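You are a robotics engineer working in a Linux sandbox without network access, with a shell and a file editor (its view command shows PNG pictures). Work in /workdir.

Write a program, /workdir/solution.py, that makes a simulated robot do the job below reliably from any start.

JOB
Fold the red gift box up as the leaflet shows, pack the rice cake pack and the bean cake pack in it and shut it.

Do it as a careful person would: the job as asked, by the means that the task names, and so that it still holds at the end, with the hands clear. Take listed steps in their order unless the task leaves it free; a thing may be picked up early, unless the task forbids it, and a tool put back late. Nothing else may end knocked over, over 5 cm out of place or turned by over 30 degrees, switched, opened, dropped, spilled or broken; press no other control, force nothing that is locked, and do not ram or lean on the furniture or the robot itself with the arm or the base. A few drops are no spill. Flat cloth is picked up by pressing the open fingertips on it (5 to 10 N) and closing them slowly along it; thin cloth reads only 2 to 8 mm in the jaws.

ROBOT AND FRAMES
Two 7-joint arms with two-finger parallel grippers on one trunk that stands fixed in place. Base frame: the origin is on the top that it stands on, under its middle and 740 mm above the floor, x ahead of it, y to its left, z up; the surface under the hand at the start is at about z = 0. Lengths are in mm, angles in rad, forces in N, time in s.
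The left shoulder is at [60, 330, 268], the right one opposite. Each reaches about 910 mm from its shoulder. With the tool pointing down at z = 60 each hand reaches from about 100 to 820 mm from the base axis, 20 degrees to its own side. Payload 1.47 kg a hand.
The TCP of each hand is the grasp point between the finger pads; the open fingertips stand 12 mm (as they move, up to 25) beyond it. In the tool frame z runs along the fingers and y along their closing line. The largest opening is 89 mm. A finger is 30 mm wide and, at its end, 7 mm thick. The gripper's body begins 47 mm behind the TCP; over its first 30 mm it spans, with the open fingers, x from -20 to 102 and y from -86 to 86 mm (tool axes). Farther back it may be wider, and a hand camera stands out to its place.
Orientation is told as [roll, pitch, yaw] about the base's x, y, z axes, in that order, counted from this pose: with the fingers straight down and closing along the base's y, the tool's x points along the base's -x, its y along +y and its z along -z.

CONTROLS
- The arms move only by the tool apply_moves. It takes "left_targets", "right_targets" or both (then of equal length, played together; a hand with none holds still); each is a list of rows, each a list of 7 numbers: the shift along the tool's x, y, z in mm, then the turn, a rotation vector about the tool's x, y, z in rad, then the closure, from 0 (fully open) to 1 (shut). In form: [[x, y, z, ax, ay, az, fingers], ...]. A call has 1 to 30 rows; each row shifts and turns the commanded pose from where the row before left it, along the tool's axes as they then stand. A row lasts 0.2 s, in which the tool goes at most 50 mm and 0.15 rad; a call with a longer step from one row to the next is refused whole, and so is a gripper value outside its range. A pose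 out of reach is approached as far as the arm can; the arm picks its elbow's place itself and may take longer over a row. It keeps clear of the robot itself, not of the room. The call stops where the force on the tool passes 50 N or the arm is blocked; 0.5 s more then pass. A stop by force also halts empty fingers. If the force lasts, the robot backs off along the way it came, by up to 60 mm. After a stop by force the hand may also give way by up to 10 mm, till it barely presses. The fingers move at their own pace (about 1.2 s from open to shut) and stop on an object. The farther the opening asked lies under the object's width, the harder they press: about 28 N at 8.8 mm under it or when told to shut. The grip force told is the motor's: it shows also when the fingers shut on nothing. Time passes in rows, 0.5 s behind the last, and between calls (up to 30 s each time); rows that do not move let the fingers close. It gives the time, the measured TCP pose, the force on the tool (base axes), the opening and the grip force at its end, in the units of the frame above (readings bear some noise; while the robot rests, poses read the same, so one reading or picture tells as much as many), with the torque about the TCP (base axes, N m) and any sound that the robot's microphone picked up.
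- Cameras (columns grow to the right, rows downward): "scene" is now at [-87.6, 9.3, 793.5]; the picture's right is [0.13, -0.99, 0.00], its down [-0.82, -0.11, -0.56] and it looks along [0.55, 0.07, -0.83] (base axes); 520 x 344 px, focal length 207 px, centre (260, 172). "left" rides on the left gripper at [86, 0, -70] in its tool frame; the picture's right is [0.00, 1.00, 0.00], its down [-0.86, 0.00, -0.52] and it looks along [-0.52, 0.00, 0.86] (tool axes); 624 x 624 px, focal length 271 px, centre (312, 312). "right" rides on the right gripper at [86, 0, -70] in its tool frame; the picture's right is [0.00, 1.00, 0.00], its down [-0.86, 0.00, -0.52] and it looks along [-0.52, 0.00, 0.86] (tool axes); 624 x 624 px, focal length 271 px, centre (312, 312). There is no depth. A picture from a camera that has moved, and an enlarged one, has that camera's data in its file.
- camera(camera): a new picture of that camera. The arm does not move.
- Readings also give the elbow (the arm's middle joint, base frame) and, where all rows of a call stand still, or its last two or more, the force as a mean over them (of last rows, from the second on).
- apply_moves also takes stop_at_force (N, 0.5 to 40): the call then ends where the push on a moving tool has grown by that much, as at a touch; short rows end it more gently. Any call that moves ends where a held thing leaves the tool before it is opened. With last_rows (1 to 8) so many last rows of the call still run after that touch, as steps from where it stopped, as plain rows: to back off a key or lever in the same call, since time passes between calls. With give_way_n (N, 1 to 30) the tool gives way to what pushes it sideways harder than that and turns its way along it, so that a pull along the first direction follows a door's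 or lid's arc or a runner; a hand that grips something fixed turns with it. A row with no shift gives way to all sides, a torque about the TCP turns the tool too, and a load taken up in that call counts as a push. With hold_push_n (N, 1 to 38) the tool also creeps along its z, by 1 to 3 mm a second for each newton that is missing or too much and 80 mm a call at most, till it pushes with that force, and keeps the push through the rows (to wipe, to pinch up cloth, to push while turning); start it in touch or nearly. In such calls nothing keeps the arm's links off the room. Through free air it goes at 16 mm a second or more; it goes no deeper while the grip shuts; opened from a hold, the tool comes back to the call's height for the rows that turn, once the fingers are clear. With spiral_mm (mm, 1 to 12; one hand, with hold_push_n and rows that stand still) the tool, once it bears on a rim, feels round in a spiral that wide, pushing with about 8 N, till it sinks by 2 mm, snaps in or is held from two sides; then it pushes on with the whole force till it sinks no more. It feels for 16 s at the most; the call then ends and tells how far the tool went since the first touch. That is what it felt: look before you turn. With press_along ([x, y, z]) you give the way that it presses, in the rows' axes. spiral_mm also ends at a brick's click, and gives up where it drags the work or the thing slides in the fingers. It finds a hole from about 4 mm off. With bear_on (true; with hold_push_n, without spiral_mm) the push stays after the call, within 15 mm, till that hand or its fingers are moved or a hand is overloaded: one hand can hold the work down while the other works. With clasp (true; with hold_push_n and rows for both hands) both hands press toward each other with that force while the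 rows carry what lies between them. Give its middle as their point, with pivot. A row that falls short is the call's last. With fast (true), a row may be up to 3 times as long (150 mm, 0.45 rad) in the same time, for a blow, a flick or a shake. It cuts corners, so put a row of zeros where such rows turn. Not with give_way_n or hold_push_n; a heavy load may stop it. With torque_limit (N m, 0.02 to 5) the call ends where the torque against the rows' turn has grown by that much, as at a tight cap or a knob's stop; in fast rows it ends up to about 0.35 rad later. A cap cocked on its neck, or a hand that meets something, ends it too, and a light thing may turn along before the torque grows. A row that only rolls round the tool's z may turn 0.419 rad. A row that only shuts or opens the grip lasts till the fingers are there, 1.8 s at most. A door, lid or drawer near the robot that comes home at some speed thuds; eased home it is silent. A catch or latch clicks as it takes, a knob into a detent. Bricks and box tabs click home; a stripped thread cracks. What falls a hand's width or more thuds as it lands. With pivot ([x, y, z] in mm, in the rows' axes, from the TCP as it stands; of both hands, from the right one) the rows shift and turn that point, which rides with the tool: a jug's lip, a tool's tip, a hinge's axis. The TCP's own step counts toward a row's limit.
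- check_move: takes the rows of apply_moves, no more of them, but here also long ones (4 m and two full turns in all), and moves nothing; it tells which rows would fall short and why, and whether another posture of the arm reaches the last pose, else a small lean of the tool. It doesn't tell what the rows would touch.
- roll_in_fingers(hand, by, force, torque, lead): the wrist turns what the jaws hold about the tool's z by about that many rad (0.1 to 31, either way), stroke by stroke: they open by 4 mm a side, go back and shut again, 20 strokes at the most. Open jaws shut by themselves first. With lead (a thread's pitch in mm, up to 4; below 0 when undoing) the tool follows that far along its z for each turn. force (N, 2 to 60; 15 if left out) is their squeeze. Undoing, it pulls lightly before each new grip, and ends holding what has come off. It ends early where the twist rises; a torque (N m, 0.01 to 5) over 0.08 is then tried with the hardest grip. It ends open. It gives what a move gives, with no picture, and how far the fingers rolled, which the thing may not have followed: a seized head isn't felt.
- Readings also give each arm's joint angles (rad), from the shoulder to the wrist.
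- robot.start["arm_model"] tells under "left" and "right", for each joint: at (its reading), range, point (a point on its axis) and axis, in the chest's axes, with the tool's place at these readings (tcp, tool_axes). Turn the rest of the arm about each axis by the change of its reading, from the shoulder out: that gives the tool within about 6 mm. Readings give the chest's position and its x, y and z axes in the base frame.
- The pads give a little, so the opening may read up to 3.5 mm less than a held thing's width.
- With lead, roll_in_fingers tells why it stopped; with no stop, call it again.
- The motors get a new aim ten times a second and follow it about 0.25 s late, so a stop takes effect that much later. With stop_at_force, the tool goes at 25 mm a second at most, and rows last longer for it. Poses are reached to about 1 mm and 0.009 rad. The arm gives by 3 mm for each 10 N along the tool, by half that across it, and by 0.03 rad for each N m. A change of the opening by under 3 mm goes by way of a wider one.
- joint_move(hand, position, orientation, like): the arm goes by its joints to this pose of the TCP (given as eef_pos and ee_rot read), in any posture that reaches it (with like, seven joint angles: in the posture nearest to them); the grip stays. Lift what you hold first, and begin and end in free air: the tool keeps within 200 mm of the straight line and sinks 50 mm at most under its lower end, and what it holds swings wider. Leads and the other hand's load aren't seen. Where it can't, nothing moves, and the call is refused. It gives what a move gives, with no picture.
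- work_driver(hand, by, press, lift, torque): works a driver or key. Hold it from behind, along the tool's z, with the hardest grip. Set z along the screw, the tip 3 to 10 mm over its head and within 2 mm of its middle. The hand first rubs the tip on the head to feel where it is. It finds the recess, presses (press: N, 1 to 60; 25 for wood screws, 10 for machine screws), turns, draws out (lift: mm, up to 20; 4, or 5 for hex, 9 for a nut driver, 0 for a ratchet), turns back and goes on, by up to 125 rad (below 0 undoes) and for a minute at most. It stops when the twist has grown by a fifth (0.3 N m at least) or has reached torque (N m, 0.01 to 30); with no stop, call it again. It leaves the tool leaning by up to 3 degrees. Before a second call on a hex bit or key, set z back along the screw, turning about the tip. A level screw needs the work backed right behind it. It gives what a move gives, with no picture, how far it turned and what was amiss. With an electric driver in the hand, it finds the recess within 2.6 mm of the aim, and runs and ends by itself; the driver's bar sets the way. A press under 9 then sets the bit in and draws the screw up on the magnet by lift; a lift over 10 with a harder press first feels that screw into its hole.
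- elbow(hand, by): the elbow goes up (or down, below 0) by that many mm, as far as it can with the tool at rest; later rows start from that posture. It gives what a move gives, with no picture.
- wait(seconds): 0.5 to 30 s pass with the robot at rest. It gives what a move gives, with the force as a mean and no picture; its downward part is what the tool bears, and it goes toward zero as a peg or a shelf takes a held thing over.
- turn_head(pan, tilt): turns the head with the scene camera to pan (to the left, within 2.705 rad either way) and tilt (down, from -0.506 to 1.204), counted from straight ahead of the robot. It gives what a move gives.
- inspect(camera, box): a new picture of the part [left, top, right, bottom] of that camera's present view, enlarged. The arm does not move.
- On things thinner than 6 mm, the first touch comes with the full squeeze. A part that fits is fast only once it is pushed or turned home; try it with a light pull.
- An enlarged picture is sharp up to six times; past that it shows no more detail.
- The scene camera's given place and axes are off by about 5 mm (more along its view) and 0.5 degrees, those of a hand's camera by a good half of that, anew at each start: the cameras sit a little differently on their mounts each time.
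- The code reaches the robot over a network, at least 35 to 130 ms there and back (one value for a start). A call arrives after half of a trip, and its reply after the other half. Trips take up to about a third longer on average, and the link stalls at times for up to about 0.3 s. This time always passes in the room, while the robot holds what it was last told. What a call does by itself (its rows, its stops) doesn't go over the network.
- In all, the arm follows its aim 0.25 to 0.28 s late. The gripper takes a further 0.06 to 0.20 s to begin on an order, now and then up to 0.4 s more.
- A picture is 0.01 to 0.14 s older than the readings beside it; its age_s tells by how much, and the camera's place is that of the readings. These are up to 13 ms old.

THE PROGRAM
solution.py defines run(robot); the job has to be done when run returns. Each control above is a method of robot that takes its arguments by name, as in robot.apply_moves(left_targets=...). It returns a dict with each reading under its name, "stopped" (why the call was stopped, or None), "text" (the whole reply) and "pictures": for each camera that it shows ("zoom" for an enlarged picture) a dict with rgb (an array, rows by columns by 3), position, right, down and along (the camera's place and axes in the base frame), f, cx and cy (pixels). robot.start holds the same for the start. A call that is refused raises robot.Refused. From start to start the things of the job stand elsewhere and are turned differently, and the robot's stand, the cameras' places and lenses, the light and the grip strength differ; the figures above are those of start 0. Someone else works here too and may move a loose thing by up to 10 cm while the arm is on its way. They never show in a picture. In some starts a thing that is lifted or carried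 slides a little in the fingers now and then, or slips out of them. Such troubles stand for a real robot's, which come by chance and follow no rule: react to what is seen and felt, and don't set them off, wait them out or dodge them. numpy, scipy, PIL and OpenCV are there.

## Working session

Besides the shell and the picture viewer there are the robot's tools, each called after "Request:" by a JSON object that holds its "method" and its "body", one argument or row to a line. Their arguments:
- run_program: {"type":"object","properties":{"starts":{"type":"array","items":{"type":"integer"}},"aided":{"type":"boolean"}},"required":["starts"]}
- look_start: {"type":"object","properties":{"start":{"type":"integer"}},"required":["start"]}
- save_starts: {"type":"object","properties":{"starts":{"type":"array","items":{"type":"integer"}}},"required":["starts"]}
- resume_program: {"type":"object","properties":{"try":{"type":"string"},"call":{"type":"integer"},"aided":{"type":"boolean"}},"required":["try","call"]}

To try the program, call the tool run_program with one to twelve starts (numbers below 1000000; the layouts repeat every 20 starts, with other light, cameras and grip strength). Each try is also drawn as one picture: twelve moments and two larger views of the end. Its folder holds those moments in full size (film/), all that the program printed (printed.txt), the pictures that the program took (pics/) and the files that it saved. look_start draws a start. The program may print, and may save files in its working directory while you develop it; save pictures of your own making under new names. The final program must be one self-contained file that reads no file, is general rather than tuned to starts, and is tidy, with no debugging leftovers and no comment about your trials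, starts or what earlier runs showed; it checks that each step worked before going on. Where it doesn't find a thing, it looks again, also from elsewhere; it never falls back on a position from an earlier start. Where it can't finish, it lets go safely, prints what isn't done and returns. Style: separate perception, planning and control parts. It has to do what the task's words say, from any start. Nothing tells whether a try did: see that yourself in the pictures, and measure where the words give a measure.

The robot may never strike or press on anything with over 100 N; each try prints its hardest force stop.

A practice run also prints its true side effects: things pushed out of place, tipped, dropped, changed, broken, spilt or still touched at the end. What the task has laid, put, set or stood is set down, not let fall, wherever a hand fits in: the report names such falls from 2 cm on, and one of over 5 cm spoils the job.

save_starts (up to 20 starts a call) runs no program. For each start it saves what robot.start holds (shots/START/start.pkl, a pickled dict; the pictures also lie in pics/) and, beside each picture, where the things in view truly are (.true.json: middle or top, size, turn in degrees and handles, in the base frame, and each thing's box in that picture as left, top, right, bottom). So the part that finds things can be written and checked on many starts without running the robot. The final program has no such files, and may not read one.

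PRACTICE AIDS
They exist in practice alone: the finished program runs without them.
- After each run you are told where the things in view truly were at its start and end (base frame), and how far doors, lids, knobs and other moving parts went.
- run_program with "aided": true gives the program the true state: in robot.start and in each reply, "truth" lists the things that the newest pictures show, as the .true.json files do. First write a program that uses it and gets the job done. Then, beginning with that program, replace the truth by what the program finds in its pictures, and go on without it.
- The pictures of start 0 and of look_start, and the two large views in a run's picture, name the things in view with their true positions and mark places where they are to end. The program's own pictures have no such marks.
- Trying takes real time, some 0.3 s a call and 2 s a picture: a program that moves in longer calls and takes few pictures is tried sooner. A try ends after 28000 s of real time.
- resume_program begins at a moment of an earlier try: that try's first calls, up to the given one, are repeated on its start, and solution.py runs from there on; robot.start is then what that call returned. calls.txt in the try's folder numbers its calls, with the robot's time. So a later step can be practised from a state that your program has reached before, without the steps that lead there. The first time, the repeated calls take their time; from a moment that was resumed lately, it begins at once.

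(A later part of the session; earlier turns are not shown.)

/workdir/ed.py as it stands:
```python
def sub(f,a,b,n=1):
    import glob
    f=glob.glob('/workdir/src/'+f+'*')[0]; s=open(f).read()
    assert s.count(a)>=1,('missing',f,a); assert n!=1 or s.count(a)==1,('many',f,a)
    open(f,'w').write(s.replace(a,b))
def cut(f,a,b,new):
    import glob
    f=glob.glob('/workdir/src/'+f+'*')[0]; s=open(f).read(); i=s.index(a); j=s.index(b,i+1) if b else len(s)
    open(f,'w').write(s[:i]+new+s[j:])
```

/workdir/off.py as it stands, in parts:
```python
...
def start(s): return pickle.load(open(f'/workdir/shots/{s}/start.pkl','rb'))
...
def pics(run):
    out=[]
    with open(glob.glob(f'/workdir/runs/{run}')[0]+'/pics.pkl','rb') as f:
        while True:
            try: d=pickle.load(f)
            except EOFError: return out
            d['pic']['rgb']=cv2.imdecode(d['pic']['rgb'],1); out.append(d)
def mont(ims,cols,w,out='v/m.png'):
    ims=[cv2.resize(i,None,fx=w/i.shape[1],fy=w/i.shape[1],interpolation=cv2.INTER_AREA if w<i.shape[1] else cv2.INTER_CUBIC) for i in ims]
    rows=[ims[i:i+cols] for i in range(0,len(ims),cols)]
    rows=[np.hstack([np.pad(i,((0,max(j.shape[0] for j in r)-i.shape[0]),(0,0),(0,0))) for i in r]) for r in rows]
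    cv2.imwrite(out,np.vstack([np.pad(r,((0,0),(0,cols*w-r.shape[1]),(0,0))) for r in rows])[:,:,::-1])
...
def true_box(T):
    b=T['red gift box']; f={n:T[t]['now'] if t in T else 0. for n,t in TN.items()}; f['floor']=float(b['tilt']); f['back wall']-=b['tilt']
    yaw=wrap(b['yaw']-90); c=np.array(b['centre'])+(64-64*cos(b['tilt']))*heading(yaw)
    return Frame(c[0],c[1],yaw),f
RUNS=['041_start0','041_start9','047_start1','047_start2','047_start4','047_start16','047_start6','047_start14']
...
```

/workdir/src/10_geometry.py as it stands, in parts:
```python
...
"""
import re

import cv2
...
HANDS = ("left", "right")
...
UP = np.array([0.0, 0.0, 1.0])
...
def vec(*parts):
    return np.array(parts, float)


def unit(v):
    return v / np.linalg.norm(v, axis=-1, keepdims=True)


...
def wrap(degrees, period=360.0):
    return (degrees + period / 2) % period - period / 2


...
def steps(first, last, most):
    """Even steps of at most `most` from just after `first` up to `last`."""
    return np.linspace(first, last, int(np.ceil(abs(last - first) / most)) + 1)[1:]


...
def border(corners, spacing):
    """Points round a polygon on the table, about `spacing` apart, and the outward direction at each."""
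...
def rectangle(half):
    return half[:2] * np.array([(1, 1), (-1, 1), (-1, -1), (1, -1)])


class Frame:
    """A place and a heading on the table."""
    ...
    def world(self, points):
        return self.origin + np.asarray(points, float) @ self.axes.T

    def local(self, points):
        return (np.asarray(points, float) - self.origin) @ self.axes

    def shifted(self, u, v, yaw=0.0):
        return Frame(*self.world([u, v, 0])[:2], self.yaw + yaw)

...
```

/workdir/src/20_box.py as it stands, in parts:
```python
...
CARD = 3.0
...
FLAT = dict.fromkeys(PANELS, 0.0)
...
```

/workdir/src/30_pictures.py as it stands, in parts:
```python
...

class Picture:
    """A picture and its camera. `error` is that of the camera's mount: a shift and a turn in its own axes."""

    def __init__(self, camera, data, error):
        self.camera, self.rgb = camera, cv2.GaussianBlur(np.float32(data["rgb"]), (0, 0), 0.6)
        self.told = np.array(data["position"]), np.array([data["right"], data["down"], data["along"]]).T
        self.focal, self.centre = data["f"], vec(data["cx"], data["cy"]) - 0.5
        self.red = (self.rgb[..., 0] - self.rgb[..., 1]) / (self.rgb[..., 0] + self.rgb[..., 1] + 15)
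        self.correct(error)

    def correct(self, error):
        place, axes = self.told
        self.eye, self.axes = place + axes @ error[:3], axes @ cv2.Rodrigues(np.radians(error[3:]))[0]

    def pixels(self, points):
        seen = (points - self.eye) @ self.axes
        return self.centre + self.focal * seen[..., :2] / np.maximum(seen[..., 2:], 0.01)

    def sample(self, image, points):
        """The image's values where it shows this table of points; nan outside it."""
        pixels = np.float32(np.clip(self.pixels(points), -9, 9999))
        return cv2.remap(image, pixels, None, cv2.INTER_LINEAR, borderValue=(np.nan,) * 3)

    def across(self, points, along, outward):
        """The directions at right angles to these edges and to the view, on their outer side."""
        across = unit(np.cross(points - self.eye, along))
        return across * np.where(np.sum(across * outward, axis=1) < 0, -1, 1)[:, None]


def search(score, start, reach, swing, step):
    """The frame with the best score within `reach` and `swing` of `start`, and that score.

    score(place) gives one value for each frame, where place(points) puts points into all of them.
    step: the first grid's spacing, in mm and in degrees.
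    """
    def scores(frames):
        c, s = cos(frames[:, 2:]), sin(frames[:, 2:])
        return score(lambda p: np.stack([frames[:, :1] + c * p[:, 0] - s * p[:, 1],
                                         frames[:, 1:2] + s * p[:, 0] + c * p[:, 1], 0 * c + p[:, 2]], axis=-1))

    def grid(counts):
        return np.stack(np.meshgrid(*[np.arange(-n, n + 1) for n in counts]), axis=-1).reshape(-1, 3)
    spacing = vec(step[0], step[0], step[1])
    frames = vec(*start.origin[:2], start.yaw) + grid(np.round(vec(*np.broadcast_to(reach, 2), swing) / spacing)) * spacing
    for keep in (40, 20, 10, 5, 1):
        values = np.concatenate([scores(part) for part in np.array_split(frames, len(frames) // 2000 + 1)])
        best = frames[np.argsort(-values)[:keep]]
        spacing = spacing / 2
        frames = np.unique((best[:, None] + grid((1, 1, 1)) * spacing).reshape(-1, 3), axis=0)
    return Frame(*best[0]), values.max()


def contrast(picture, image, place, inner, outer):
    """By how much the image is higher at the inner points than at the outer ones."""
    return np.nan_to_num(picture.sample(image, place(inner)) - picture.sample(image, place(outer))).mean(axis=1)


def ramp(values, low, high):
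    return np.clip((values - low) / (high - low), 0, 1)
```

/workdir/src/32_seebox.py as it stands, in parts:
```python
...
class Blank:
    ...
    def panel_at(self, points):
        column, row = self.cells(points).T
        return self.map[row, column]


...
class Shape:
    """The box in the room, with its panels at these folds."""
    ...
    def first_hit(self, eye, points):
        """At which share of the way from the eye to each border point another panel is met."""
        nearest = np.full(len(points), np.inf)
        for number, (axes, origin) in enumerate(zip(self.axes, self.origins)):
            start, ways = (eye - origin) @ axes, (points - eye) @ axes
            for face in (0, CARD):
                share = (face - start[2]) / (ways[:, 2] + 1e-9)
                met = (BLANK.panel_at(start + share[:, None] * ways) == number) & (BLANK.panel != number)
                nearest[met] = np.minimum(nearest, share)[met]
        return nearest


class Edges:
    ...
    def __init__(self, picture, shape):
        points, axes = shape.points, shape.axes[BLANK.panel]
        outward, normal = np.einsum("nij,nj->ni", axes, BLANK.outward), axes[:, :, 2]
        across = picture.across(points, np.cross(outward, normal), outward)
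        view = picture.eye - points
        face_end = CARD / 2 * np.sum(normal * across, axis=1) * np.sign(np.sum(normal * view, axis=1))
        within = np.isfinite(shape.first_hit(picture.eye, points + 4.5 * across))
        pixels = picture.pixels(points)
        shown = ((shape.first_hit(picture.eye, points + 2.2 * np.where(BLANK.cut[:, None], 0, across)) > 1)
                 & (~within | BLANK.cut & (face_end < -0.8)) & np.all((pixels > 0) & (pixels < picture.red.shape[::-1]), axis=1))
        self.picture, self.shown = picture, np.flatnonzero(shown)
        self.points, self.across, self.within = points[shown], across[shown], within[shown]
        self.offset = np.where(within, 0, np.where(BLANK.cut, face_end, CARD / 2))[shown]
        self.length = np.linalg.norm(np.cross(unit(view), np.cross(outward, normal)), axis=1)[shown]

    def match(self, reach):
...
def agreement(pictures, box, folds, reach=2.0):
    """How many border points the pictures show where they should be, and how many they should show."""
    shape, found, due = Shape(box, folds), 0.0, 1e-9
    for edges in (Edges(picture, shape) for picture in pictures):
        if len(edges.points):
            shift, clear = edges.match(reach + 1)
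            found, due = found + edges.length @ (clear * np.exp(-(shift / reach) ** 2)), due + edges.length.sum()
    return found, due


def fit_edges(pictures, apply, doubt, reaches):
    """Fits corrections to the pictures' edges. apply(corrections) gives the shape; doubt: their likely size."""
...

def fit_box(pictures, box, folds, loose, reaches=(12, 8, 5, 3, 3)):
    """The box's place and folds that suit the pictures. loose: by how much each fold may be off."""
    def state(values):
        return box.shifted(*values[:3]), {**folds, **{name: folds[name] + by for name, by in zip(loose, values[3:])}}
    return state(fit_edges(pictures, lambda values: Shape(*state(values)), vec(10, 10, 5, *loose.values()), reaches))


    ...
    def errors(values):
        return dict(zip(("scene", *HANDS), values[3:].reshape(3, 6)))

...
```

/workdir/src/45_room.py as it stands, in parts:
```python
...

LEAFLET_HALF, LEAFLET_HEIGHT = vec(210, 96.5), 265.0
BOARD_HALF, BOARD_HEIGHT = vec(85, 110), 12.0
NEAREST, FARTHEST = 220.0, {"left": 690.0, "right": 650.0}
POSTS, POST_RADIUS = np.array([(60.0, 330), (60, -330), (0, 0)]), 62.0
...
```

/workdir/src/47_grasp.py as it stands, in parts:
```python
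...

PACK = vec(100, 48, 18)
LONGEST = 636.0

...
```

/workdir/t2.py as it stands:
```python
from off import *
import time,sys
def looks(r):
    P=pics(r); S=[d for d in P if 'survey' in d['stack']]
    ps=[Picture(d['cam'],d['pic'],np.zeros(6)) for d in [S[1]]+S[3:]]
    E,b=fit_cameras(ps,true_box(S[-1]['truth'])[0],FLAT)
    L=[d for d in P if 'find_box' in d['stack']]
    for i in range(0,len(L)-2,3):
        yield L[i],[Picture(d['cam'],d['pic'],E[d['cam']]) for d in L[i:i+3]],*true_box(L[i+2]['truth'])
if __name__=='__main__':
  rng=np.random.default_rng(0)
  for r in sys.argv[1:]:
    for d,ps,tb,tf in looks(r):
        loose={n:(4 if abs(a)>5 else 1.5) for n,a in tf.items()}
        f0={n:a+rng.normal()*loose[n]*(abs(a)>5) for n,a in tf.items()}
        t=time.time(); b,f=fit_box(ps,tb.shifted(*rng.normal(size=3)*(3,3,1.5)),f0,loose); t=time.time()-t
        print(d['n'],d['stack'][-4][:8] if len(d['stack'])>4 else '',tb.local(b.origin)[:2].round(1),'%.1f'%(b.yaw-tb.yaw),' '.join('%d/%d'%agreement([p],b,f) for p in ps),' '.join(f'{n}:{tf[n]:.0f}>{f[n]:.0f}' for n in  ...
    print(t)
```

View /workdir/v/m.png

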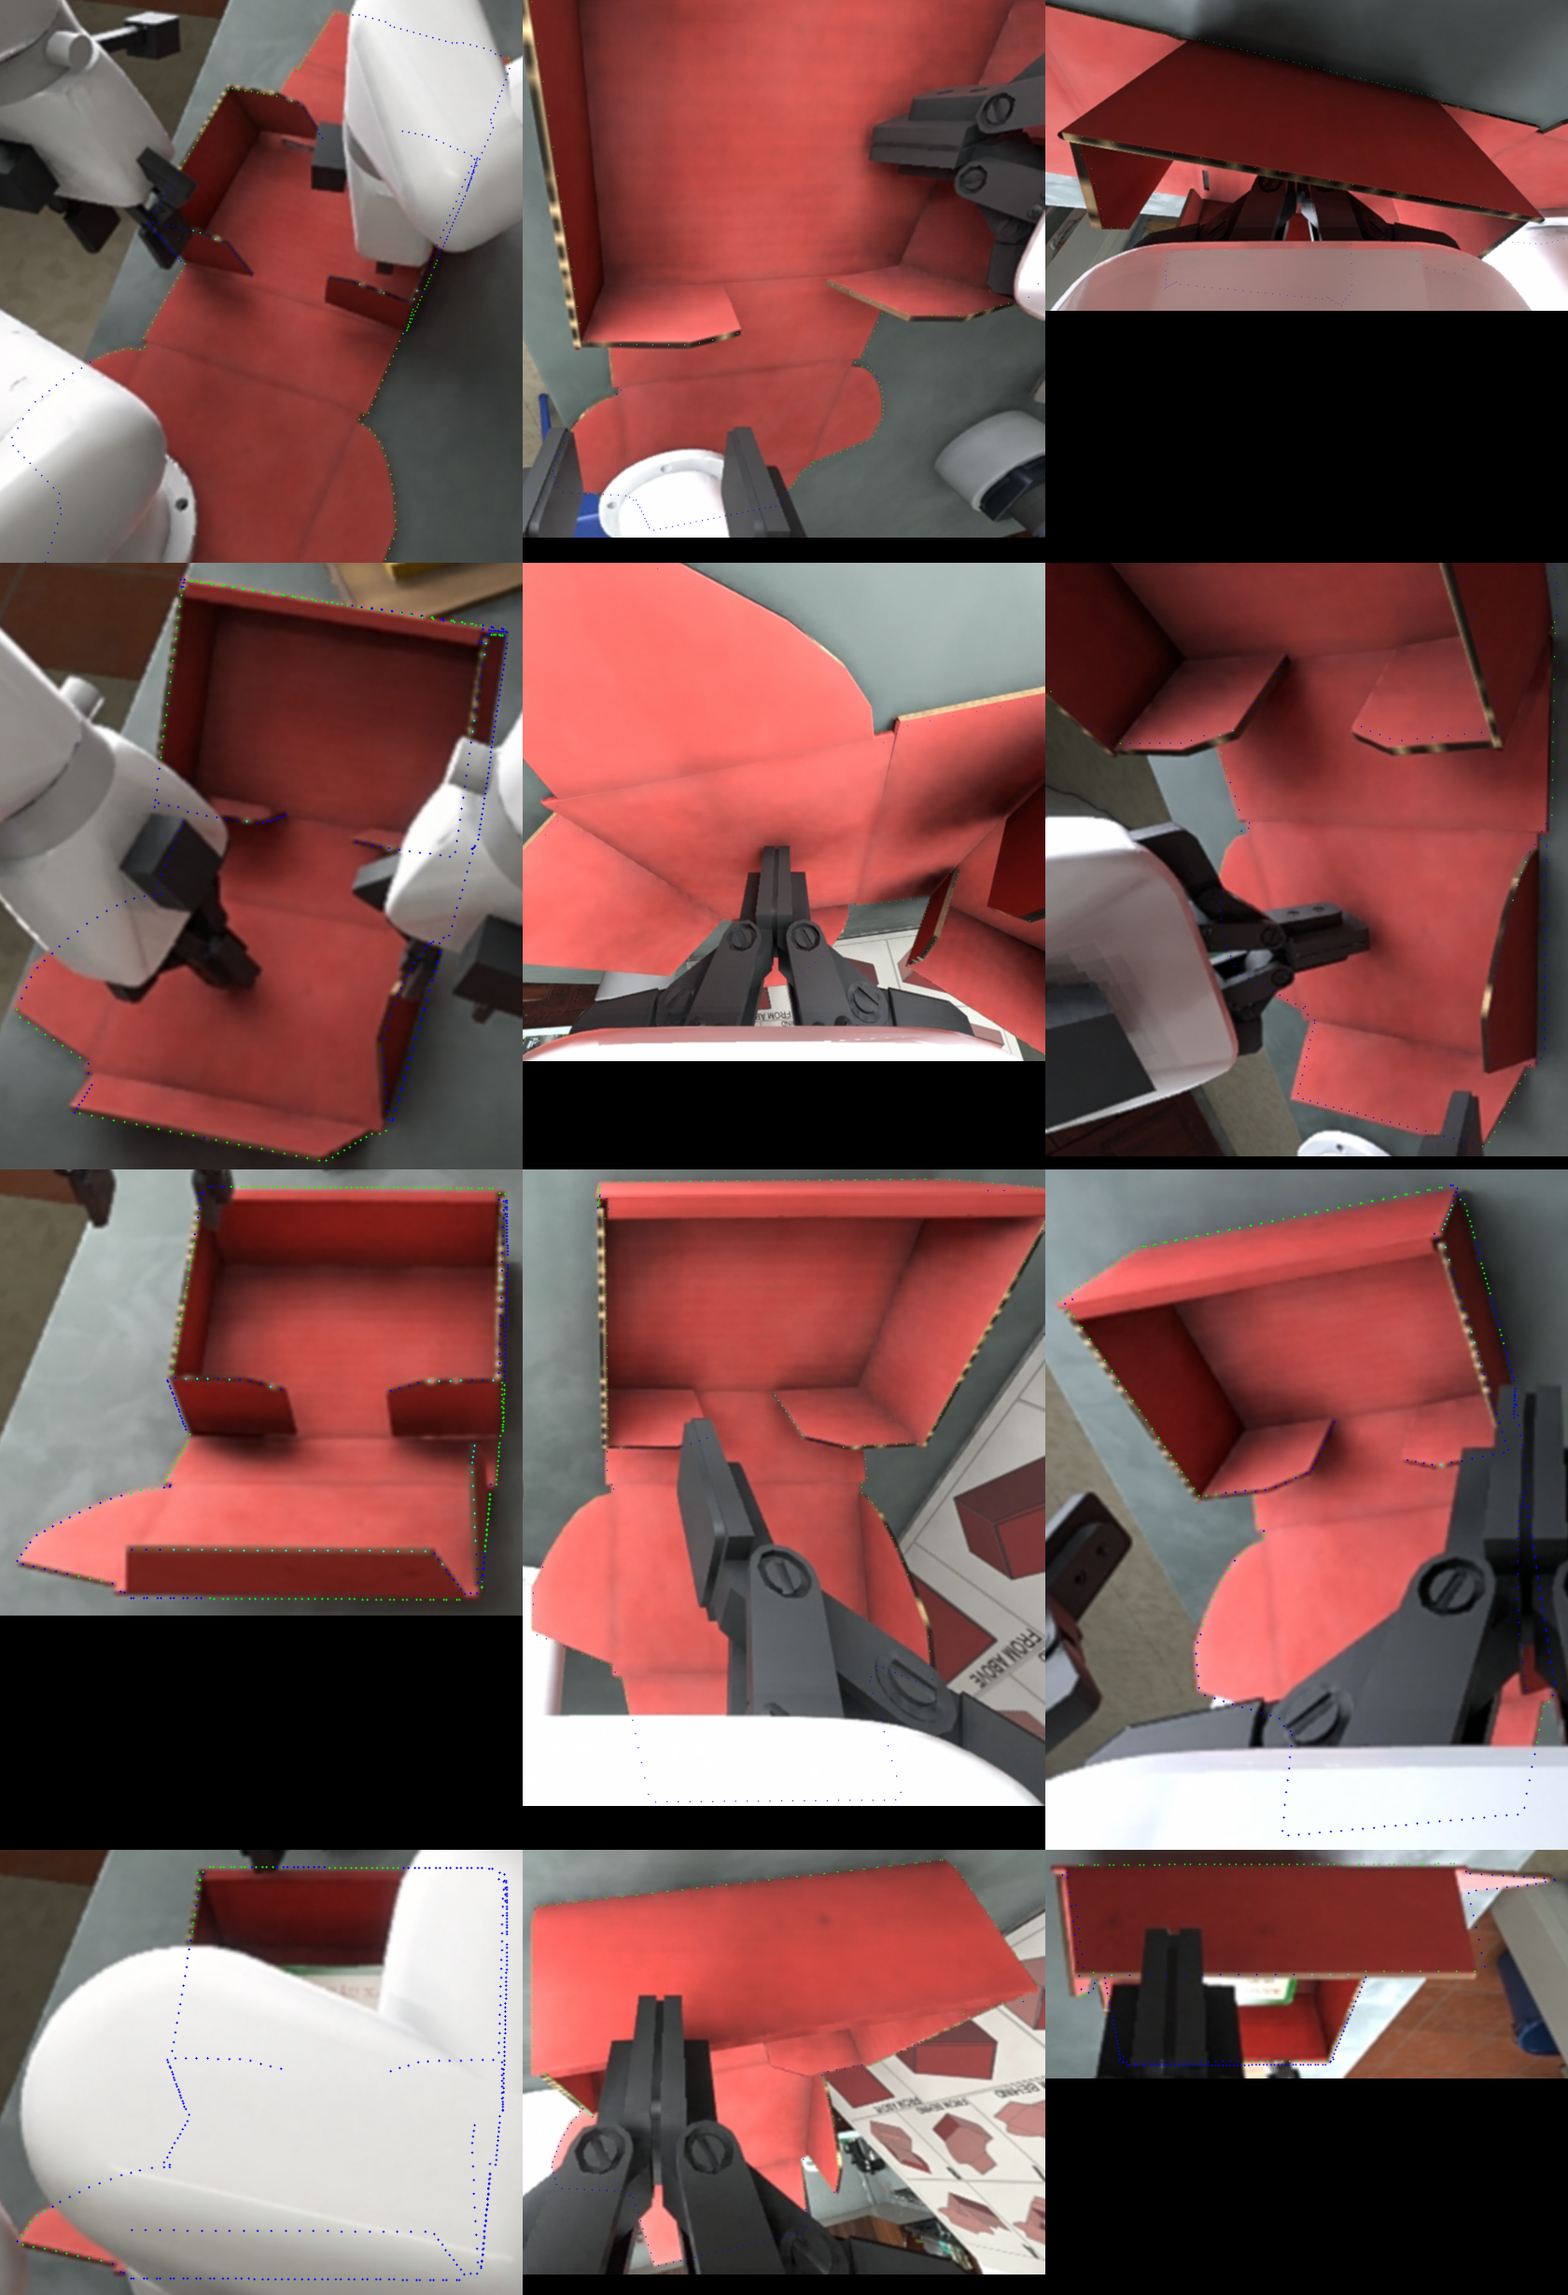

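```bash
cd /workdir && cat > t.py <<'EOF'
from t2 import *
for r in ['047_start1','047_start2']:
    Ls=list(looks(r))
    for k,cam in enumerate(['scene','left','right']):
        rows=[]
        for d,ps,tb,tf in Ls:
            p=ps[k]; e0=np.r_[p.told[1].T@(p.eye-p.told[0]),np.degrees(cv2.Rodrigues(p.told[1].T@p.axes)[0].ravel())]
            S=Shape(tb,tf)
            def ap(v): p.correct(e0+v); return S
            v=fit_edges([p],ap,vec(8,8,8,2,2,2),(8,5,3,3)); ap(v)
            if agreement([p],tb,tf)[0]>110: rows.append(e0+v)
            if k and r=='047_start1' and d['n'] in(30,79,142,184,266,328,386,405): print('   ',d['n'],e0+v,'%d/%d'%agreement([p],tb,tf),d['pic'].get('age_s'))
        rows=np.array(rows); print(r,cam,len(rows),'cal',e0,'med',np.median(rows,0),'sd',rows.std(0))
EOF
python3 t.py; grep -n -A12 'survey' runs/047_start1/log.txt | head -0; sed -n 14,30p runs/047_start1/log.txt
```

```text
047_start1 scene 34 cal [-0.55 -0.1  10.74 -0.11 -0.07 -0.35] med [-3.98 -0.88  6.34 -0.21  0.17 -0.51] sd [3.86 4.4  5.37 0.29 0.25 0.19]
    30 [ 6.05  0.17  9.23  0.31 -0.33  0.38] 225/258 0.03
    79 [ 3.76  0.4   8.25  0.39 -0.32  0.4 ] 220/276 0.031
    142 [-11.    -5.03  15.43   0.37   2.11   1.81] 165/295 0.034
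    184 [ 3.97 -1.58  9.7   0.21 -0.01  0.48] 202/281 0.04
    266 [ 4.63 -0.13  8.82  0.19 -0.26  0.26] 169/211 0.037
    328 [ 3.09  0.92  7.63  0.62 -0.05  0.35] 175/191 0.037
    386 [ 4.15  1.08  8.25  0.5  -0.4  -0.23] 203/263 0.044
    405 [ 4.68  1.01  7.79  0.49 -0.4   0.11] 156/231 0.035
047_start1 left 29 cal [ 3.65  0.33  8.37  0.43 -0.21  0.35] med [ 4.56  0.49  8.25  0.41 -0.29  0.3 ] sd [3.02 1.3  1.56 0.14 0.52 0.34]
    30 [ 1.95  3.49 -3.73  0.    0.28  0.11] 196/259 0.03
    79 [-0.27  1.47 -4.18 -0.22  0.35  0.14] 161/230 0.031
    142 [ 2.36  2.3  -3.81 -0.23  0.24  0.09] 224/285 0.034
    184 [ 2.66  2.37 -2.73 -0.21  0.65 -0.06] 141/188 0.04
    266 [ 1.52  0.66 -3.88 -0.39  0.19  0.2 ] 172/187 0.037
    328 [ 2.86  3.37 -4.55  0.12  0.13  0.  ] 154/197 0.037
    386 [ 2.11 -1.71 -4.87 -0.5   0.28 -0.45] 171/220 0.044
    405 [ 2.46  1.42 -5.36 -0.07  0.21 -0.11] 150/301 0.035
047_start1 right 28 cal [ 0.55  3.56 -3.56  0.05  0.29  0.16] med [ 2.38  1.45 -4.58 -0.2   0.24 -0.07] sd [1.33 1.81 1.04 0.36 0.21 0.2 ]
047_start2 scene 30 cal [ 1.88 -1.04  8.92  0.44 -0.16 -0.09] med [ 1.47  1.74  7.04  0.58 -0.15 -0.12] sd [4.11 3.41 3.07 0.23 0.24 0.19]
047_start2 left 30 cal [ 0.49 -0.4  -2.82 -0.17 -0.2  -0.01] med [ 0.26 -0.99 -2.84 -0.33 -0.06  0.  ] sd [2.85 1.65 1.23 0.27 0.53 0.35]
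047_start2 right 22 cal [-3.22  1.85  1.77  0.23  0.1   0.21] med [-2.66  0.85  1.17  0.06  0.11  0.17] sd [1.48 1.19 0.68 0.15 0.24 0.18]
14 19 hover L 363,174,174 w0 F0,0,-1 o0 e29 
15 camera left 
16 20 hover L 264,166,174 w0 F0,0,0 o0 e39 
17 camera left 
18 24 hover L 313,180,174 w0 F0,1,0 o0 e37 
19 camera left 
20 25 rise L 313,179,225 w0 F-1,0,0 o1 e38 
21 27 hover L 321,321,224 w0 F0,1,0 o0 e36 
22 29 hover R 334,-150,328 w89 F1,0,0 o-1 e0 c89 
23 31 hover R 338,122,334 w89 F0,-1,0 o0 e-1 c208 
24 34 hover R 338,122,334 w0 F1,0,0 o0 e-1 c208 
25 35 hover R 340,124,176 w0 F0,1,1 o0 e0 c202 
26 camera right 
27 37 hover R 298,118,175 w0 F0,0,0 o0 e0 c201 
28 camera right 
29 38 hover R 299,114,155 w0 F0,1,0 o0 e2 c159 
30 inspect scene 
```

```bash
cd /workdir && python3 - <<'EOF'
from ed import *
cut('32','def fit_box(',None,'''def fit_box(pictures, errors, box, folds, loose, unsure=0.15, reaches=(12, 8, 5, 3, 3)):
    """The box's place, its folds and the errors of the cameras' mounts that suit the pictures.

    loose: by how much each fold may be off. unsure: the share of a mount's usual error that is still unknown.
    """
    def state(values):
        return (box.shifted(*values[:3]), {**folds, **{name: folds[name] + by for name, by in zip(loose, values[21:])}},
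                {camera: errors[camera] + by for camera, by in zip(CAMERAS, values[3:21].reshape(3, 6))})

    def apply(values):
        *shape, mounts = state(values)
        for picture in pictures:
            picture.correct(mounts[picture.camera])
        return Shape(*shape)
    doubt = np.concatenate([(10, 10, 5), unsure * np.outer((1, 0.6, 0.6), MOUNT_ERROR).ravel(), list(loose.values())])
    values = fit_edges(pictures, apply, doubt, reaches)
    apply(0 * values)
    return state(values)


def search_box(pictures, box, folds, reach, swing, start=None):
    """Where a red shape like the box's stands out best, within `reach` and `swing` of it or of `start`."""
    shape, templates = Shape(box, folds), []
    for edges in (Edges(picture, shape) for picture in pictures):
        points, across = edges.points[~edges.within][::3], edges.across[~edges.within][::3]
        depth = np.resize((5, 10, 16), len(points))[:, None]
        if len(points):
            templates.append((edges.picture, ramp(edges.picture.red, 0.1, 0.4),
                              box.local(points - depth * across), box.local(points + depth * across)))
    return search(lambda place: sum(contrast(picture, red, place, inner, outer) for picture, red, inner, outer in templates),
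                  start or box, reach, swing, (16, 6))[0] if templates else box


def likely_folds(pictures, box, folds, names):
    """The folds as expected, and those other angles of the named panels that the pictures bear out best."""
    angles = {1: np.linspace(0, 168, 22), 2: np.linspace(0, 90, 10), 3: np.linspace(0, 90, 5)}[len(names)]
    guesses = [{**folds, **dict(zip(names, choice))} for choice in itertools.product(angles, repeat=len(names))]
    return [folds] + sorted(guesses, key=lambda guess: -merit(pictures, box, guess, 6))[:2]


def merit(pictures, box, folds, reach=2.0):
    found, due = agreement(pictures, box, folds, reach)
    return found - 0.15 * due


''')
sub('30','''class Picture:''','''CAMERAS = ("scene", *HANDS)
MOUNT_ERROR = vec(4, 4, 8, 0.4, 0.4, 0.4)


class Picture:''')
sub('10','import re\n','import itertools\nimport re\n')
EOF
cat > t2.py <<'EOF'
from off import *
import time,sys
Z={c:np.zeros(6) for c in CAMERAS}
def looks(r,extra=True):
    P=pics(r); S=[d for d in P if 'survey' in d['stack']]
    ps=[Picture(d['cam'],d['pic'],np.zeros(6)) for d in [S[1]]+S[3:]]
    b,f,E=fit_box(ps,Z,true_box(S[-1]['truth'])[0],FLAT,{},1,(20,12,8,5,3,3))
    L=[d for d in P if 'find_box' in d['stack']]
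    for i in range(0,len(L)-2,3):
        yield L[i],[Picture(d['cam'],d['pic'],E[d['cam']]) for d in L[i:i+3]],E,*true_box(L[i+2]['truth'])
def find(ps,E,box,folds,names):
    loose={n:(15 if n in names else 3 if abs(a)>5 else .5) for n,a in folds.items()}
    s=search_box(ps,box,folds,110,24)
    places=[box]+([s] if np.linalg.norm(s.origin-box.origin)>6 or abs(s.yaw-box.yaw)>2.5 else [])
    fits=[fit_box(ps,E,b,f,loose)[:2] for b in places for f in (likely_folds(ps,b,folds,names) if names else [folds])]
    return max(fits,key=lambda x:merit(ps,*x))
if __name__=='__main__':
  rng=np.random.default_rng(0)
  for r in sys.argv[1:]:
    last=FLAT; errs=[]; T=[]; rat=[]
    for d,ps,E,tb,tf in looks(r):
        names=[n for n in tf if abs(tf[n]-last[n])>15][:3]
        f0={n:(last[n] if n in names else a+rng.normal()*2*(abs(a)>5)) for n,a in tf.items()}; last=tf
        t=time.time(); b,f=find(ps,E,tb.shifted(*(rng.normal(size=3)*(3,3,1.5) if names else rng.uniform(-1,1,3)*(70,70,15))),f0,names); T.append(time.time()-t)
        e=np.r_[tb.local(b.origin)[:2],b.yaw-tb.yaw]; errs.append(e); a=agreement(ps,b,f); rat.append(a[0]/a[1])
        bad=[n for n in names if abs(f[n]-tf[n])>3]
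        if np.linalg.norm(e[:2])>2.5 or bad: print(' ',d['n'],d['stack'][-4][:8] if len(d['stack'])>4 else '',e.round(1),'%d/%d'%a,' '.join(f'{n}:{tf[n]:.0f}>{f[n]:.0f}' for n in bad))
    errs=np.array(errs); print(r,'med',np.median(errs,0),'mad',np.median(abs(errs),0),'t',np.round([np.median(T),max(T)],1),'ratio',np.percentile(rat,[0,10,50]))
EOF
(python3 t2.py 047_start1 047_start2 041_start0 > v/a.txt &  python3 t2.py 047_start4 047_start16 041_start9; wait; cat v/a.txt)
```

```text
  249 look [ 0.2 -0.2 -0.3] 484/663 wall top:89>35 inner wall:91>68
047_start4 med [-0.04  0.32 -0.15] mad [0.38 0.55 0.27] t [2. 7.] ratio [0.48 0.55 0.65]
  243 look [0.7 0.8 0.1] 469/652 wall top:88>30 inner wall:91>70
047_start16 med [-0.43  0.11  0.06] mad [0.59 0.4  0.1 ] t [1.3 6.3] ratio [0.46 0.48 0.64]
  236 look [ 2.2 -0.7  0.3] 463/656 wall top:79>35 inner wall:100>78
041_start9 med [0.71 0.51 0.26] mad [0.71 0.61 0.26] t [1.5 6.4] ratio [0.53 0.6  0.67]
  134 fold_ear [-0.1  0.6  0. ] 254/563 right back ear:89>181
  251 look [ 1.  -0.6 -0.1] 461/663 wall top:89>30 inner wall:91>99
  378 crease [-1.5  2.2 -0.2] 374/610 
  494 look [-0.4  1.2  0.2] 557/742 flap:94>77
047_start1 med [ 0.01  0.6  -0.02] mad [0.64 0.69 0.07] t [1.2 8.2] ratio [0.36 0.45 0.56]
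  258 look [ 1.3  0.8 -0.1] 524/701 wall top:89>35 inner wall:91>75
047_start2 med [0.38 0.21 0.01] mad [0.52 0.39 0.14] t [1.5 5.1] ratio [0.42 0.55 0.66]
  227 look [1.1 0.3 0.1] 423/690 wall top:83>33 inner wall:96>77
041_start0 med [ 0.21 -0.47 -0.18] mad [0.49 0.47 0.18] t [1.9 9.2] ratio [0.5  0.59 0.65]
```

```bash
cd /workdir && python3 - <<'EOF'
from ed import *
sub('32','''        self.length = np.linalg.norm(np.cross(unit(view), np.cross(outward, normal)), axis=1)[shown]
''','''        # Points that fall together in the picture share one vote.
        apart = 2 * (1 - unit(view[shown]) @ unit(view[shown]).T) * np.sum(view[shown] ** 2, axis=1)
        self.weight = 1.5 / np.exp(-apart / 5.0 ** 2).sum(axis=0)
''')
sub('32','edges.length','edges.weight',0)
sub('32','found - 0.15 * due','found - 0.3 * due')
sub('32','''            for face in (0, CARD):
                share = (face - start[2]) / (ways[:, 2] + 1e-9)
                met = (BLANK.panel_at(start + share[:, None] * ways) == number) & (BLANK.panel != number)
''','''            for face in (0, CARD):
                share = (face - start[2]) / (ways[:, 2] + 1e-9)
                met = (BLANK.panel_at(start + share[:, None] * ways) == number) & (BLANK.panel != number) & (share > 0)
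''')
EOF
export OMP_NUM_THREADS=1 OPENBLAS_NUM_THREADS=1
(python3 t2.py 047_start1 047_start2 041_start0 > v/a.txt &  python3 t2.py 047_start4 047_start16 041_start9; wait; cat v/a.txt)
cat > t.py <<'EOF'
from off import *
ims=[]
for r in RUNS:
    P=pics(r); d=P[2]; ims.append(d['pic']['rgb'][60:284,110:410])
for r in ['047_start1','047_start2','047_start4','047_start16','043_start9']:
    for d in [d for d in pics(r) if 'find_pack' in d['stack'] and d['cam']!='scene'][:1]: ims.append(d['pic']['rgb'][100:460,70:554])
mont(ims,4,400)
EOF
python3 t.py
```

```text
  249 look [ 0.3 -0.1 -0.4] 331/430 wall top:89>39
047_start4 med [-0.1   0.33 -0.16] mad [0.32 0.44 0.26] t [0.4 4.7] ratio [0.53 0.56 0.64]
  109 crease [ 0.5 -0.7  0. ] 236/500 right side:78>128
  243 look [0.8 0.8 0.1] 310/447 wall top:88>31 inner wall:91>98
047_start16 med [-0.5   0.02  0.05] mad [0.59 0.44 0.1 ] t [0.4 4.4] ratio [0.46 0.47 0.63]
  236 look [ 2.1 -0.6  0.3] 313/418 wall top:79>96 inner wall:100>71
041_start9 med [0.72 0.52 0.26] mad [0.72 0.58 0.26] t [0.4 2.5] ratio [0.53 0.58 0.67]
  251 look [ 1.  -0.7 -0. ] 292/443 wall top:89>31 inner wall:91>98
  378 crease [-1.7  1.9 -0.2] 271/473 
047_start1 med [-0.03  0.59 -0.04] mad [0.69 0.67 0.06] t [0.4 5.7] ratio [0.34 0.45 0.55]
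  258 look [ 1.2 -0.3 -0.2] 332/417 wall top:89>35 inner wall:91>96
047_start2 med [0.39 0.21 0.01] mad [0.51 0.34 0.14] t [0.4 4.5] ratio [0.5  0.57 0.67]
  227 look [ 0.9 -0.5  0. ] 322/429 inner wall:96>4
041_start0 med [ 0.2  -0.49 -0.18] mad [0.5  0.49 0.18] t [0.4 4.7] ratio [0.54 0.58 0.66]
```

View /workdir/v/m.png

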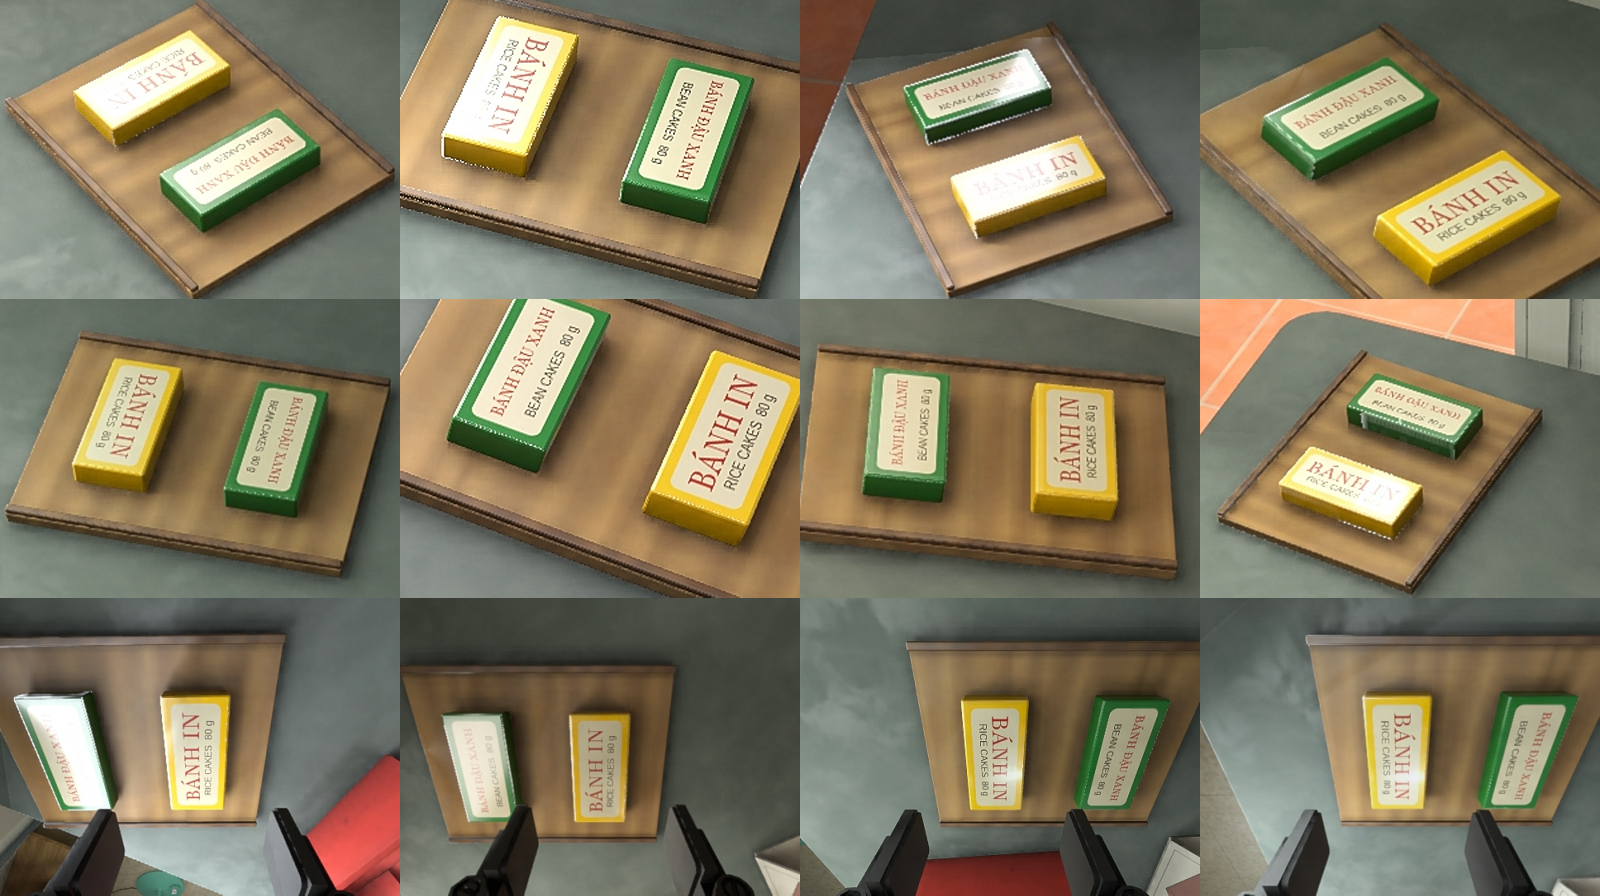

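```bash
cd /workdir && cat > src/22_things.py <<'EOF'
# ======================================================================================
# The other things
# ======================================================================================

PACK = vec(100, 48, 18)
LEAFLET_HALF, LEAFLET_HEIGHT = vec(210, 96.5), 265.0
BOARD_HALF, BOARD_TOP = vec(85, 110), 8.0


class Room:
    """The leaflet, which stands like a tent to the right of the box, the packs' board and the table's left edge."""

    def __init__(self, leaflet, board, edge):
        self.leaflet, self.board, self.edge = leaflet, board, edge


EOF
cat > src/34_seeroom.py <<'EOF'
# ======================================================================================
# Perception: the other things
# ======================================================================================

def rings(half, z, depths, spacing=12):
    """Pairs of points inside and outside a level rectangle's border."""
    points, outward = border(rectangle(half), spacing)
    depth = np.resize(depths, len(points))[:, None]
    return points - depth * outward + z * UP, points + depth * outward + z * UP


def beside_box(picture, image, box):
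    """The image's value on the bare table round the flat blank."""
    return np.nanmedian(picture.sample(image, box.world(rings(vec(200, 150), 0, (15, 25))[1])[None]))


def see_leaflet(picture, box):
    """The leaflet, by its pale face with red drawings, and how sure that is."""
    def on_face(points):
        share = points[:, 1] / slope + 0.5
        return np.c_[points[:, 0], share * LEAFLET_HALF[1], (1 - share) * LEAFLET_HEIGHT]

    def score(place):
        return contrast(picture, pale, place, inner, outer) + np.minimum(np.nan_to_num(picture.sample(red, place(drawings))).mean(axis=1), 0.2)
    slope = np.hypot(LEAFLET_HALF[1], LEAFLET_HEIGHT)
    inner, outer = map(on_face, rings(vec(LEAFLET_HALF[0], slope / 2), 0, (7, 14, 28), 20))
    drawings = on_face(np.concatenate(rings(vec(120, 70), 0, (10, 40), 40)))
    light = np.log(picture.rgb[..., 1] + 10)
    pale, red = ramp(light - beside_box(picture, light, box), -0.1, 0.6), ramp(picture.red, 0.08, 0.2)
    return search(score, box.shifted(-40, -320), 200, 48, (20, 6))


def see_table_edge(picture, box, leaflet):
    """The table's left edge, beyond which the floor is warmer in colour."""
    warm = picture.balance(0, 2)
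    beyond = ramp(warm - beside_box(picture, warm, box), 0.03, 0.09)
    along, depth = np.linspace(-350, 500, 120), np.resize((6, 12, 24, 40), 120)
    outer, inner = np.c_[along, depth, 0 * along], np.c_[along, -depth, 0 * along]
    start = Frame(*box.origin[:2], leaflet.yaw).shifted(0, 280)
    return search(lambda place: contrast(picture, beyond, place, outer, inner), start, (0, 170), 30, (10, 2))


def see_board(picture, near, reach):
    """The wooden board, and how sure that is."""
    wood = ramp(np.minimum(picture.balance(1, 2), picture.balance(0, 2)), 0.05, 0.2)
    inner, outer = rings(BOARD_HALF, BOARD_TOP, (8, 16, 28))
    return search(lambda place: contrast(picture, wood, place, inner, outer), near, reach, 90, (18, 12))


def see_pack(picture, name, near, reach, bottom):
    """A pack that lies at height `bottom`, by its colour round a pale label, and how sure that is."""
    def mean(image, points):
        return np.nan_to_num(picture.sample(image, points)).mean(axis=1)

    def likeness(place):
        coloured = np.minimum(2 * mean(colour, place(rim)), 1) - mean(colour, place(around))
        return coloured * (0.3 + np.clip(contrast(picture, light, place, label, around), 0, 0.7))

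    def fit(place):
        steps_in_colour = picture.sample(picture.rgb, place(outline - 2 * across)) - picture.sample(picture.rgb, place(outline + 2 * across))
        return likeness(place) * 0.3 + np.nan_to_num(np.tanh(np.linalg.norm(steps_in_colour, axis=-1) / 70)).mean(axis=1)
    half, top = PACK[:2] / 2, bottom + PACK[2]
    colour = ramp(picture.balance(1, 0), 0.12, 0.25) if name == "bean" else ramp(np.minimum(picture.balance(1, 2), picture.balance(0, 2)), 0.36, 0.5)
    light = np.log(picture.rgb[..., 2] + 60)
    label, around = rings(half, top, 16, 8)[0] * (0.8, 1, 1), rings(half + 4, (bottom + top) / 2, 16, 8)[1]
    label = np.resize(label, around.shape)
    rim = np.concatenate([rings(half, top, 3, 8)[0], rings(half, top - 9, 0, 8)[0]])
    pack, sure = search(likeness, near, reach, 90, (8, 12))
    corners = np.concatenate([np.c_[rectangle(half), np.full(4, z)] for z in (bottom, top)])
    hull = corners[cv2.convexHull(np.float32(picture.pixels(pack.world(corners))), returnPoints=False)[:, 0]]
    sides = [(a + share * (b - a), b - a) for a, b in zip(hull, np.roll(hull, 1, axis=0)) for share in steps(0, 1, 5 / np.linalg.norm(b - a))]
    outline, along = map(np.array, zip(*sides))
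    across = picture.across(pack.world(outline), along @ pack.axes.T, (outline - corners.mean(axis=0)) @ pack.axes.T) @ pack.axes
    return search(fit, pack, 8, 9, (2, 3))[0], sure


EOF
python3 - <<'EOF'
from ed import *
sub('45','''LEAFLET_HALF, LEAFLET_HEIGHT = vec(210, 96.5), 265.0
BOARD_HALF, BOARD_HEIGHT = vec(85, 110), 12.0
''','')
sub('47','PACK = vec(100, 48, 18)\n','')
sub('30','''        self.red = (self.rgb[..., 0] - self.rgb[..., 1]) / (self.rgb[..., 0] + self.rgb[..., 1] + 15)
        self.correct(error)
''','''        self.red = self.balance(0, 1)
        self.correct(error)

    def balance(self, first, second):
        """How far one colour channel outweighs another, whatever the brightness."""
        return (self.rgb[..., first] - self.rgb[..., second]) / (self.rgb[..., first] + self.rgb[..., second] + 15)
''')
sub('30','''    spacing = vec(step[0], step[0], step[1])
    frames = vec(*start.origin[:2], start.yaw) + grid(np.round(vec(*np.broadcast_to(reach, 2), swing) / spacing)) * spacing
''','''    spacing = vec(step[0], step[0], step[1])
    frames = vec(*start.origin[:2], start.yaw) + grid(np.round(vec(*np.broadcast_to(reach, 2), swing) / spacing)) * spacing @ start.axes.T
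''')
EOF
cat > t3.py <<'EOF'
from off import *
import time,sys
z=np.zeros(6)
def df(f,t,per=180): return '(%.0f,%.0f,%.0f)'%(*(f.origin[:2]-t['centre'][:2]),wrap(f.yaw-t['yaw'],per))
for r in sys.argv[1:] or RUNS:
    P=pics(r); T=P[2]['truth']; p=Picture('scene',P[0]['pic'],z); t=time.time()
    mid=Frame(380,100,0); b=search_box([p],mid,FLAT,(260,340),66); tb=true_box(T)[0]; t1=time.time()
    L,sl=see_leaflet(p,b); E,se=see_table_edge(p,b,L); B,sb=see_board(p,Frame(*b.origin[:2],E.yaw).shifted(400,-60),(250,300))
    q=Picture('scene',P[2]['pic'],z); B2,sb2=see_board(q,B,36); t2=time.time()
    o=[]
    for n in('rice','bean'):
        f,s=see_pack(q,n,B2,160,8); o.append(df(f,T[n+' cake pack'])+'%.2f'%s)
    t3=time.time()
    for d in P:
        if 'find_pack' in d['stack'] and d['cam']!='scene':
            for n in('rice','bean'):
                f,s=see_pack(Picture('l',d['pic'],z),n,B2,160,8); o.append('h'+df(f,d['truth'][n+' cake pack'])+'%.2f'%s)
    print(r,tb.local(b.origin)[:2].round(),'L',df(L,T['leaflet']),'%.2f'%sl,'E %.0f %.0f %.2f'%(E.local([0,0,0])[1],E.yaw,se),'B',df(B,T['bamboo board']),'%.2f'%sb,df(B2,T['bamboo board']),'%.2f'%sb2,*o,'t%.1f %.1f %.1f'%(t1-t,t2-t1,t3-t2))
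EOF
python3 t3.py
```

```text
041_start0 [5. 4.] L (-3,4,-1) 0.55 E -395 -0 0.71 B (13,6,-0) 0.65 (12,6,0) 0.75 (14,8,-1)0.83 (10,6,1)0.90 t0.3 0.2 0.6
041_start9 [8. 5.] L (31,-50,2) 0.58 E -397 0 0.74 B (11,10,2) 0.70 (6,14,1) 0.73 (12,12,1)0.56 (15,10,1)0.92 t0.2 0.2 0.5
047_start1 [2. 1.] L (27,-52,1) 0.49 E -395 -0 0.65 B (14,2,-0) 0.45 (6,-1,-0) 0.57 (6,-0,-1)0.63 (9,1,0)0.65 h(2,3,0)0.70 h(4,5,0)0.38 h(42,86,-84)0.00 h(4,5,1)0.79 t0.2 0.2 0.4
047_start2 [-6. -8.] L (18,-58,2) 0.65 E -393 -1 0.81 B (-13,-5,1) 0.80 (-14,-12,0) 0.89 (-11,-5,0)0.88 (-14,-6,-0)0.87 h(-1,1,0)0.74 h(-4,-1,0)0.18 t0.2 0.2 0.5
047_start4 [-1.  1.] L (-13,2,-0) 0.64 E -394 -0 0.74 B (6,-0,1) 0.78 (4,-4,0) 0.89 (5,1,-1)0.79 (5,-1,-0)0.89 h(-4,5,0)0.89 h(0,3,-1)0.86 t0.2 0.2 0.4
047_start16 [15.  1.] L (34,-56,2) 0.58 E -386 0 0.75 B (20,0,0) 0.74 (20,3,0) 0.78 (24,0,-0)0.88 (21,3,0)0.86 t0.2 0.2 0.4
047_start6 [4. 8.] L (-14,9,1) 0.59 E -399 -0 0.61 B (9,9,1) 0.77 (2,5,-0) 0.89 (10,10,-1)0.91 (5,11,0)0.86 t0.2 0.1 0.4
047_start14 [-4. 10.] L (-11,33,-0) 0.40 E -495 -45 0.93 B (2,16,2) 0.69 (3,13,0) 0.89 (2,14,-1)0.56 (2,14,-1)0.48 t0.2 0.2 0.4
```

```bash
cd /workdir && cat > t.py <<'EOF'
from t2 import *
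ims=[]
for r in ['041_start9','047_start2','047_start16','047_start14']:
    P=pics(r); T=P[2]['truth']
    S=[d for d in P if 'survey' in d['stack']]
    ps=[Picture(d['cam'],d['pic'],np.zeros(6)) for d in [S[1]]+S[3:]]
    b,f,E=fit_box(ps,Z,true_box(S[-1]['truth'])[0],FLAT,{},1,(20,12,8,5,3,3))
    p=Picture('scene',P[0]['pic'],E['scene']); L,s=see_leaflet(p,b); l=T['leaflet']; tl=Frame(*l['centre'][:2],wrap(l['yaw']+180))
    im=cv2.resize(P[0]['pic']['rgb'],None,fx=4,fy=4,interpolation=cv2.INTER_CUBIC)
    for F,c in((tl,(0,255,0)),(L,(0,0,255))):
        px=(p.pixels(F.world([(-210,96.5,0),(210,96.5,0),(210,0,265),(-210,0,265),(-210,96.5,0),(-210,-96.5,0)]))+.5)*4
        cv2.polylines(im,[np.int32(px)],False,c,1)
    a=np.maximum(px.min(0)-70,0).astype(int); e=(px.max(0)+70).astype(int); ims.append(im[a[1]:e[1],a[0]:e[0]])
mont(ims,4,380)
EOF
python3 t.py
```

```text
(no output)
```

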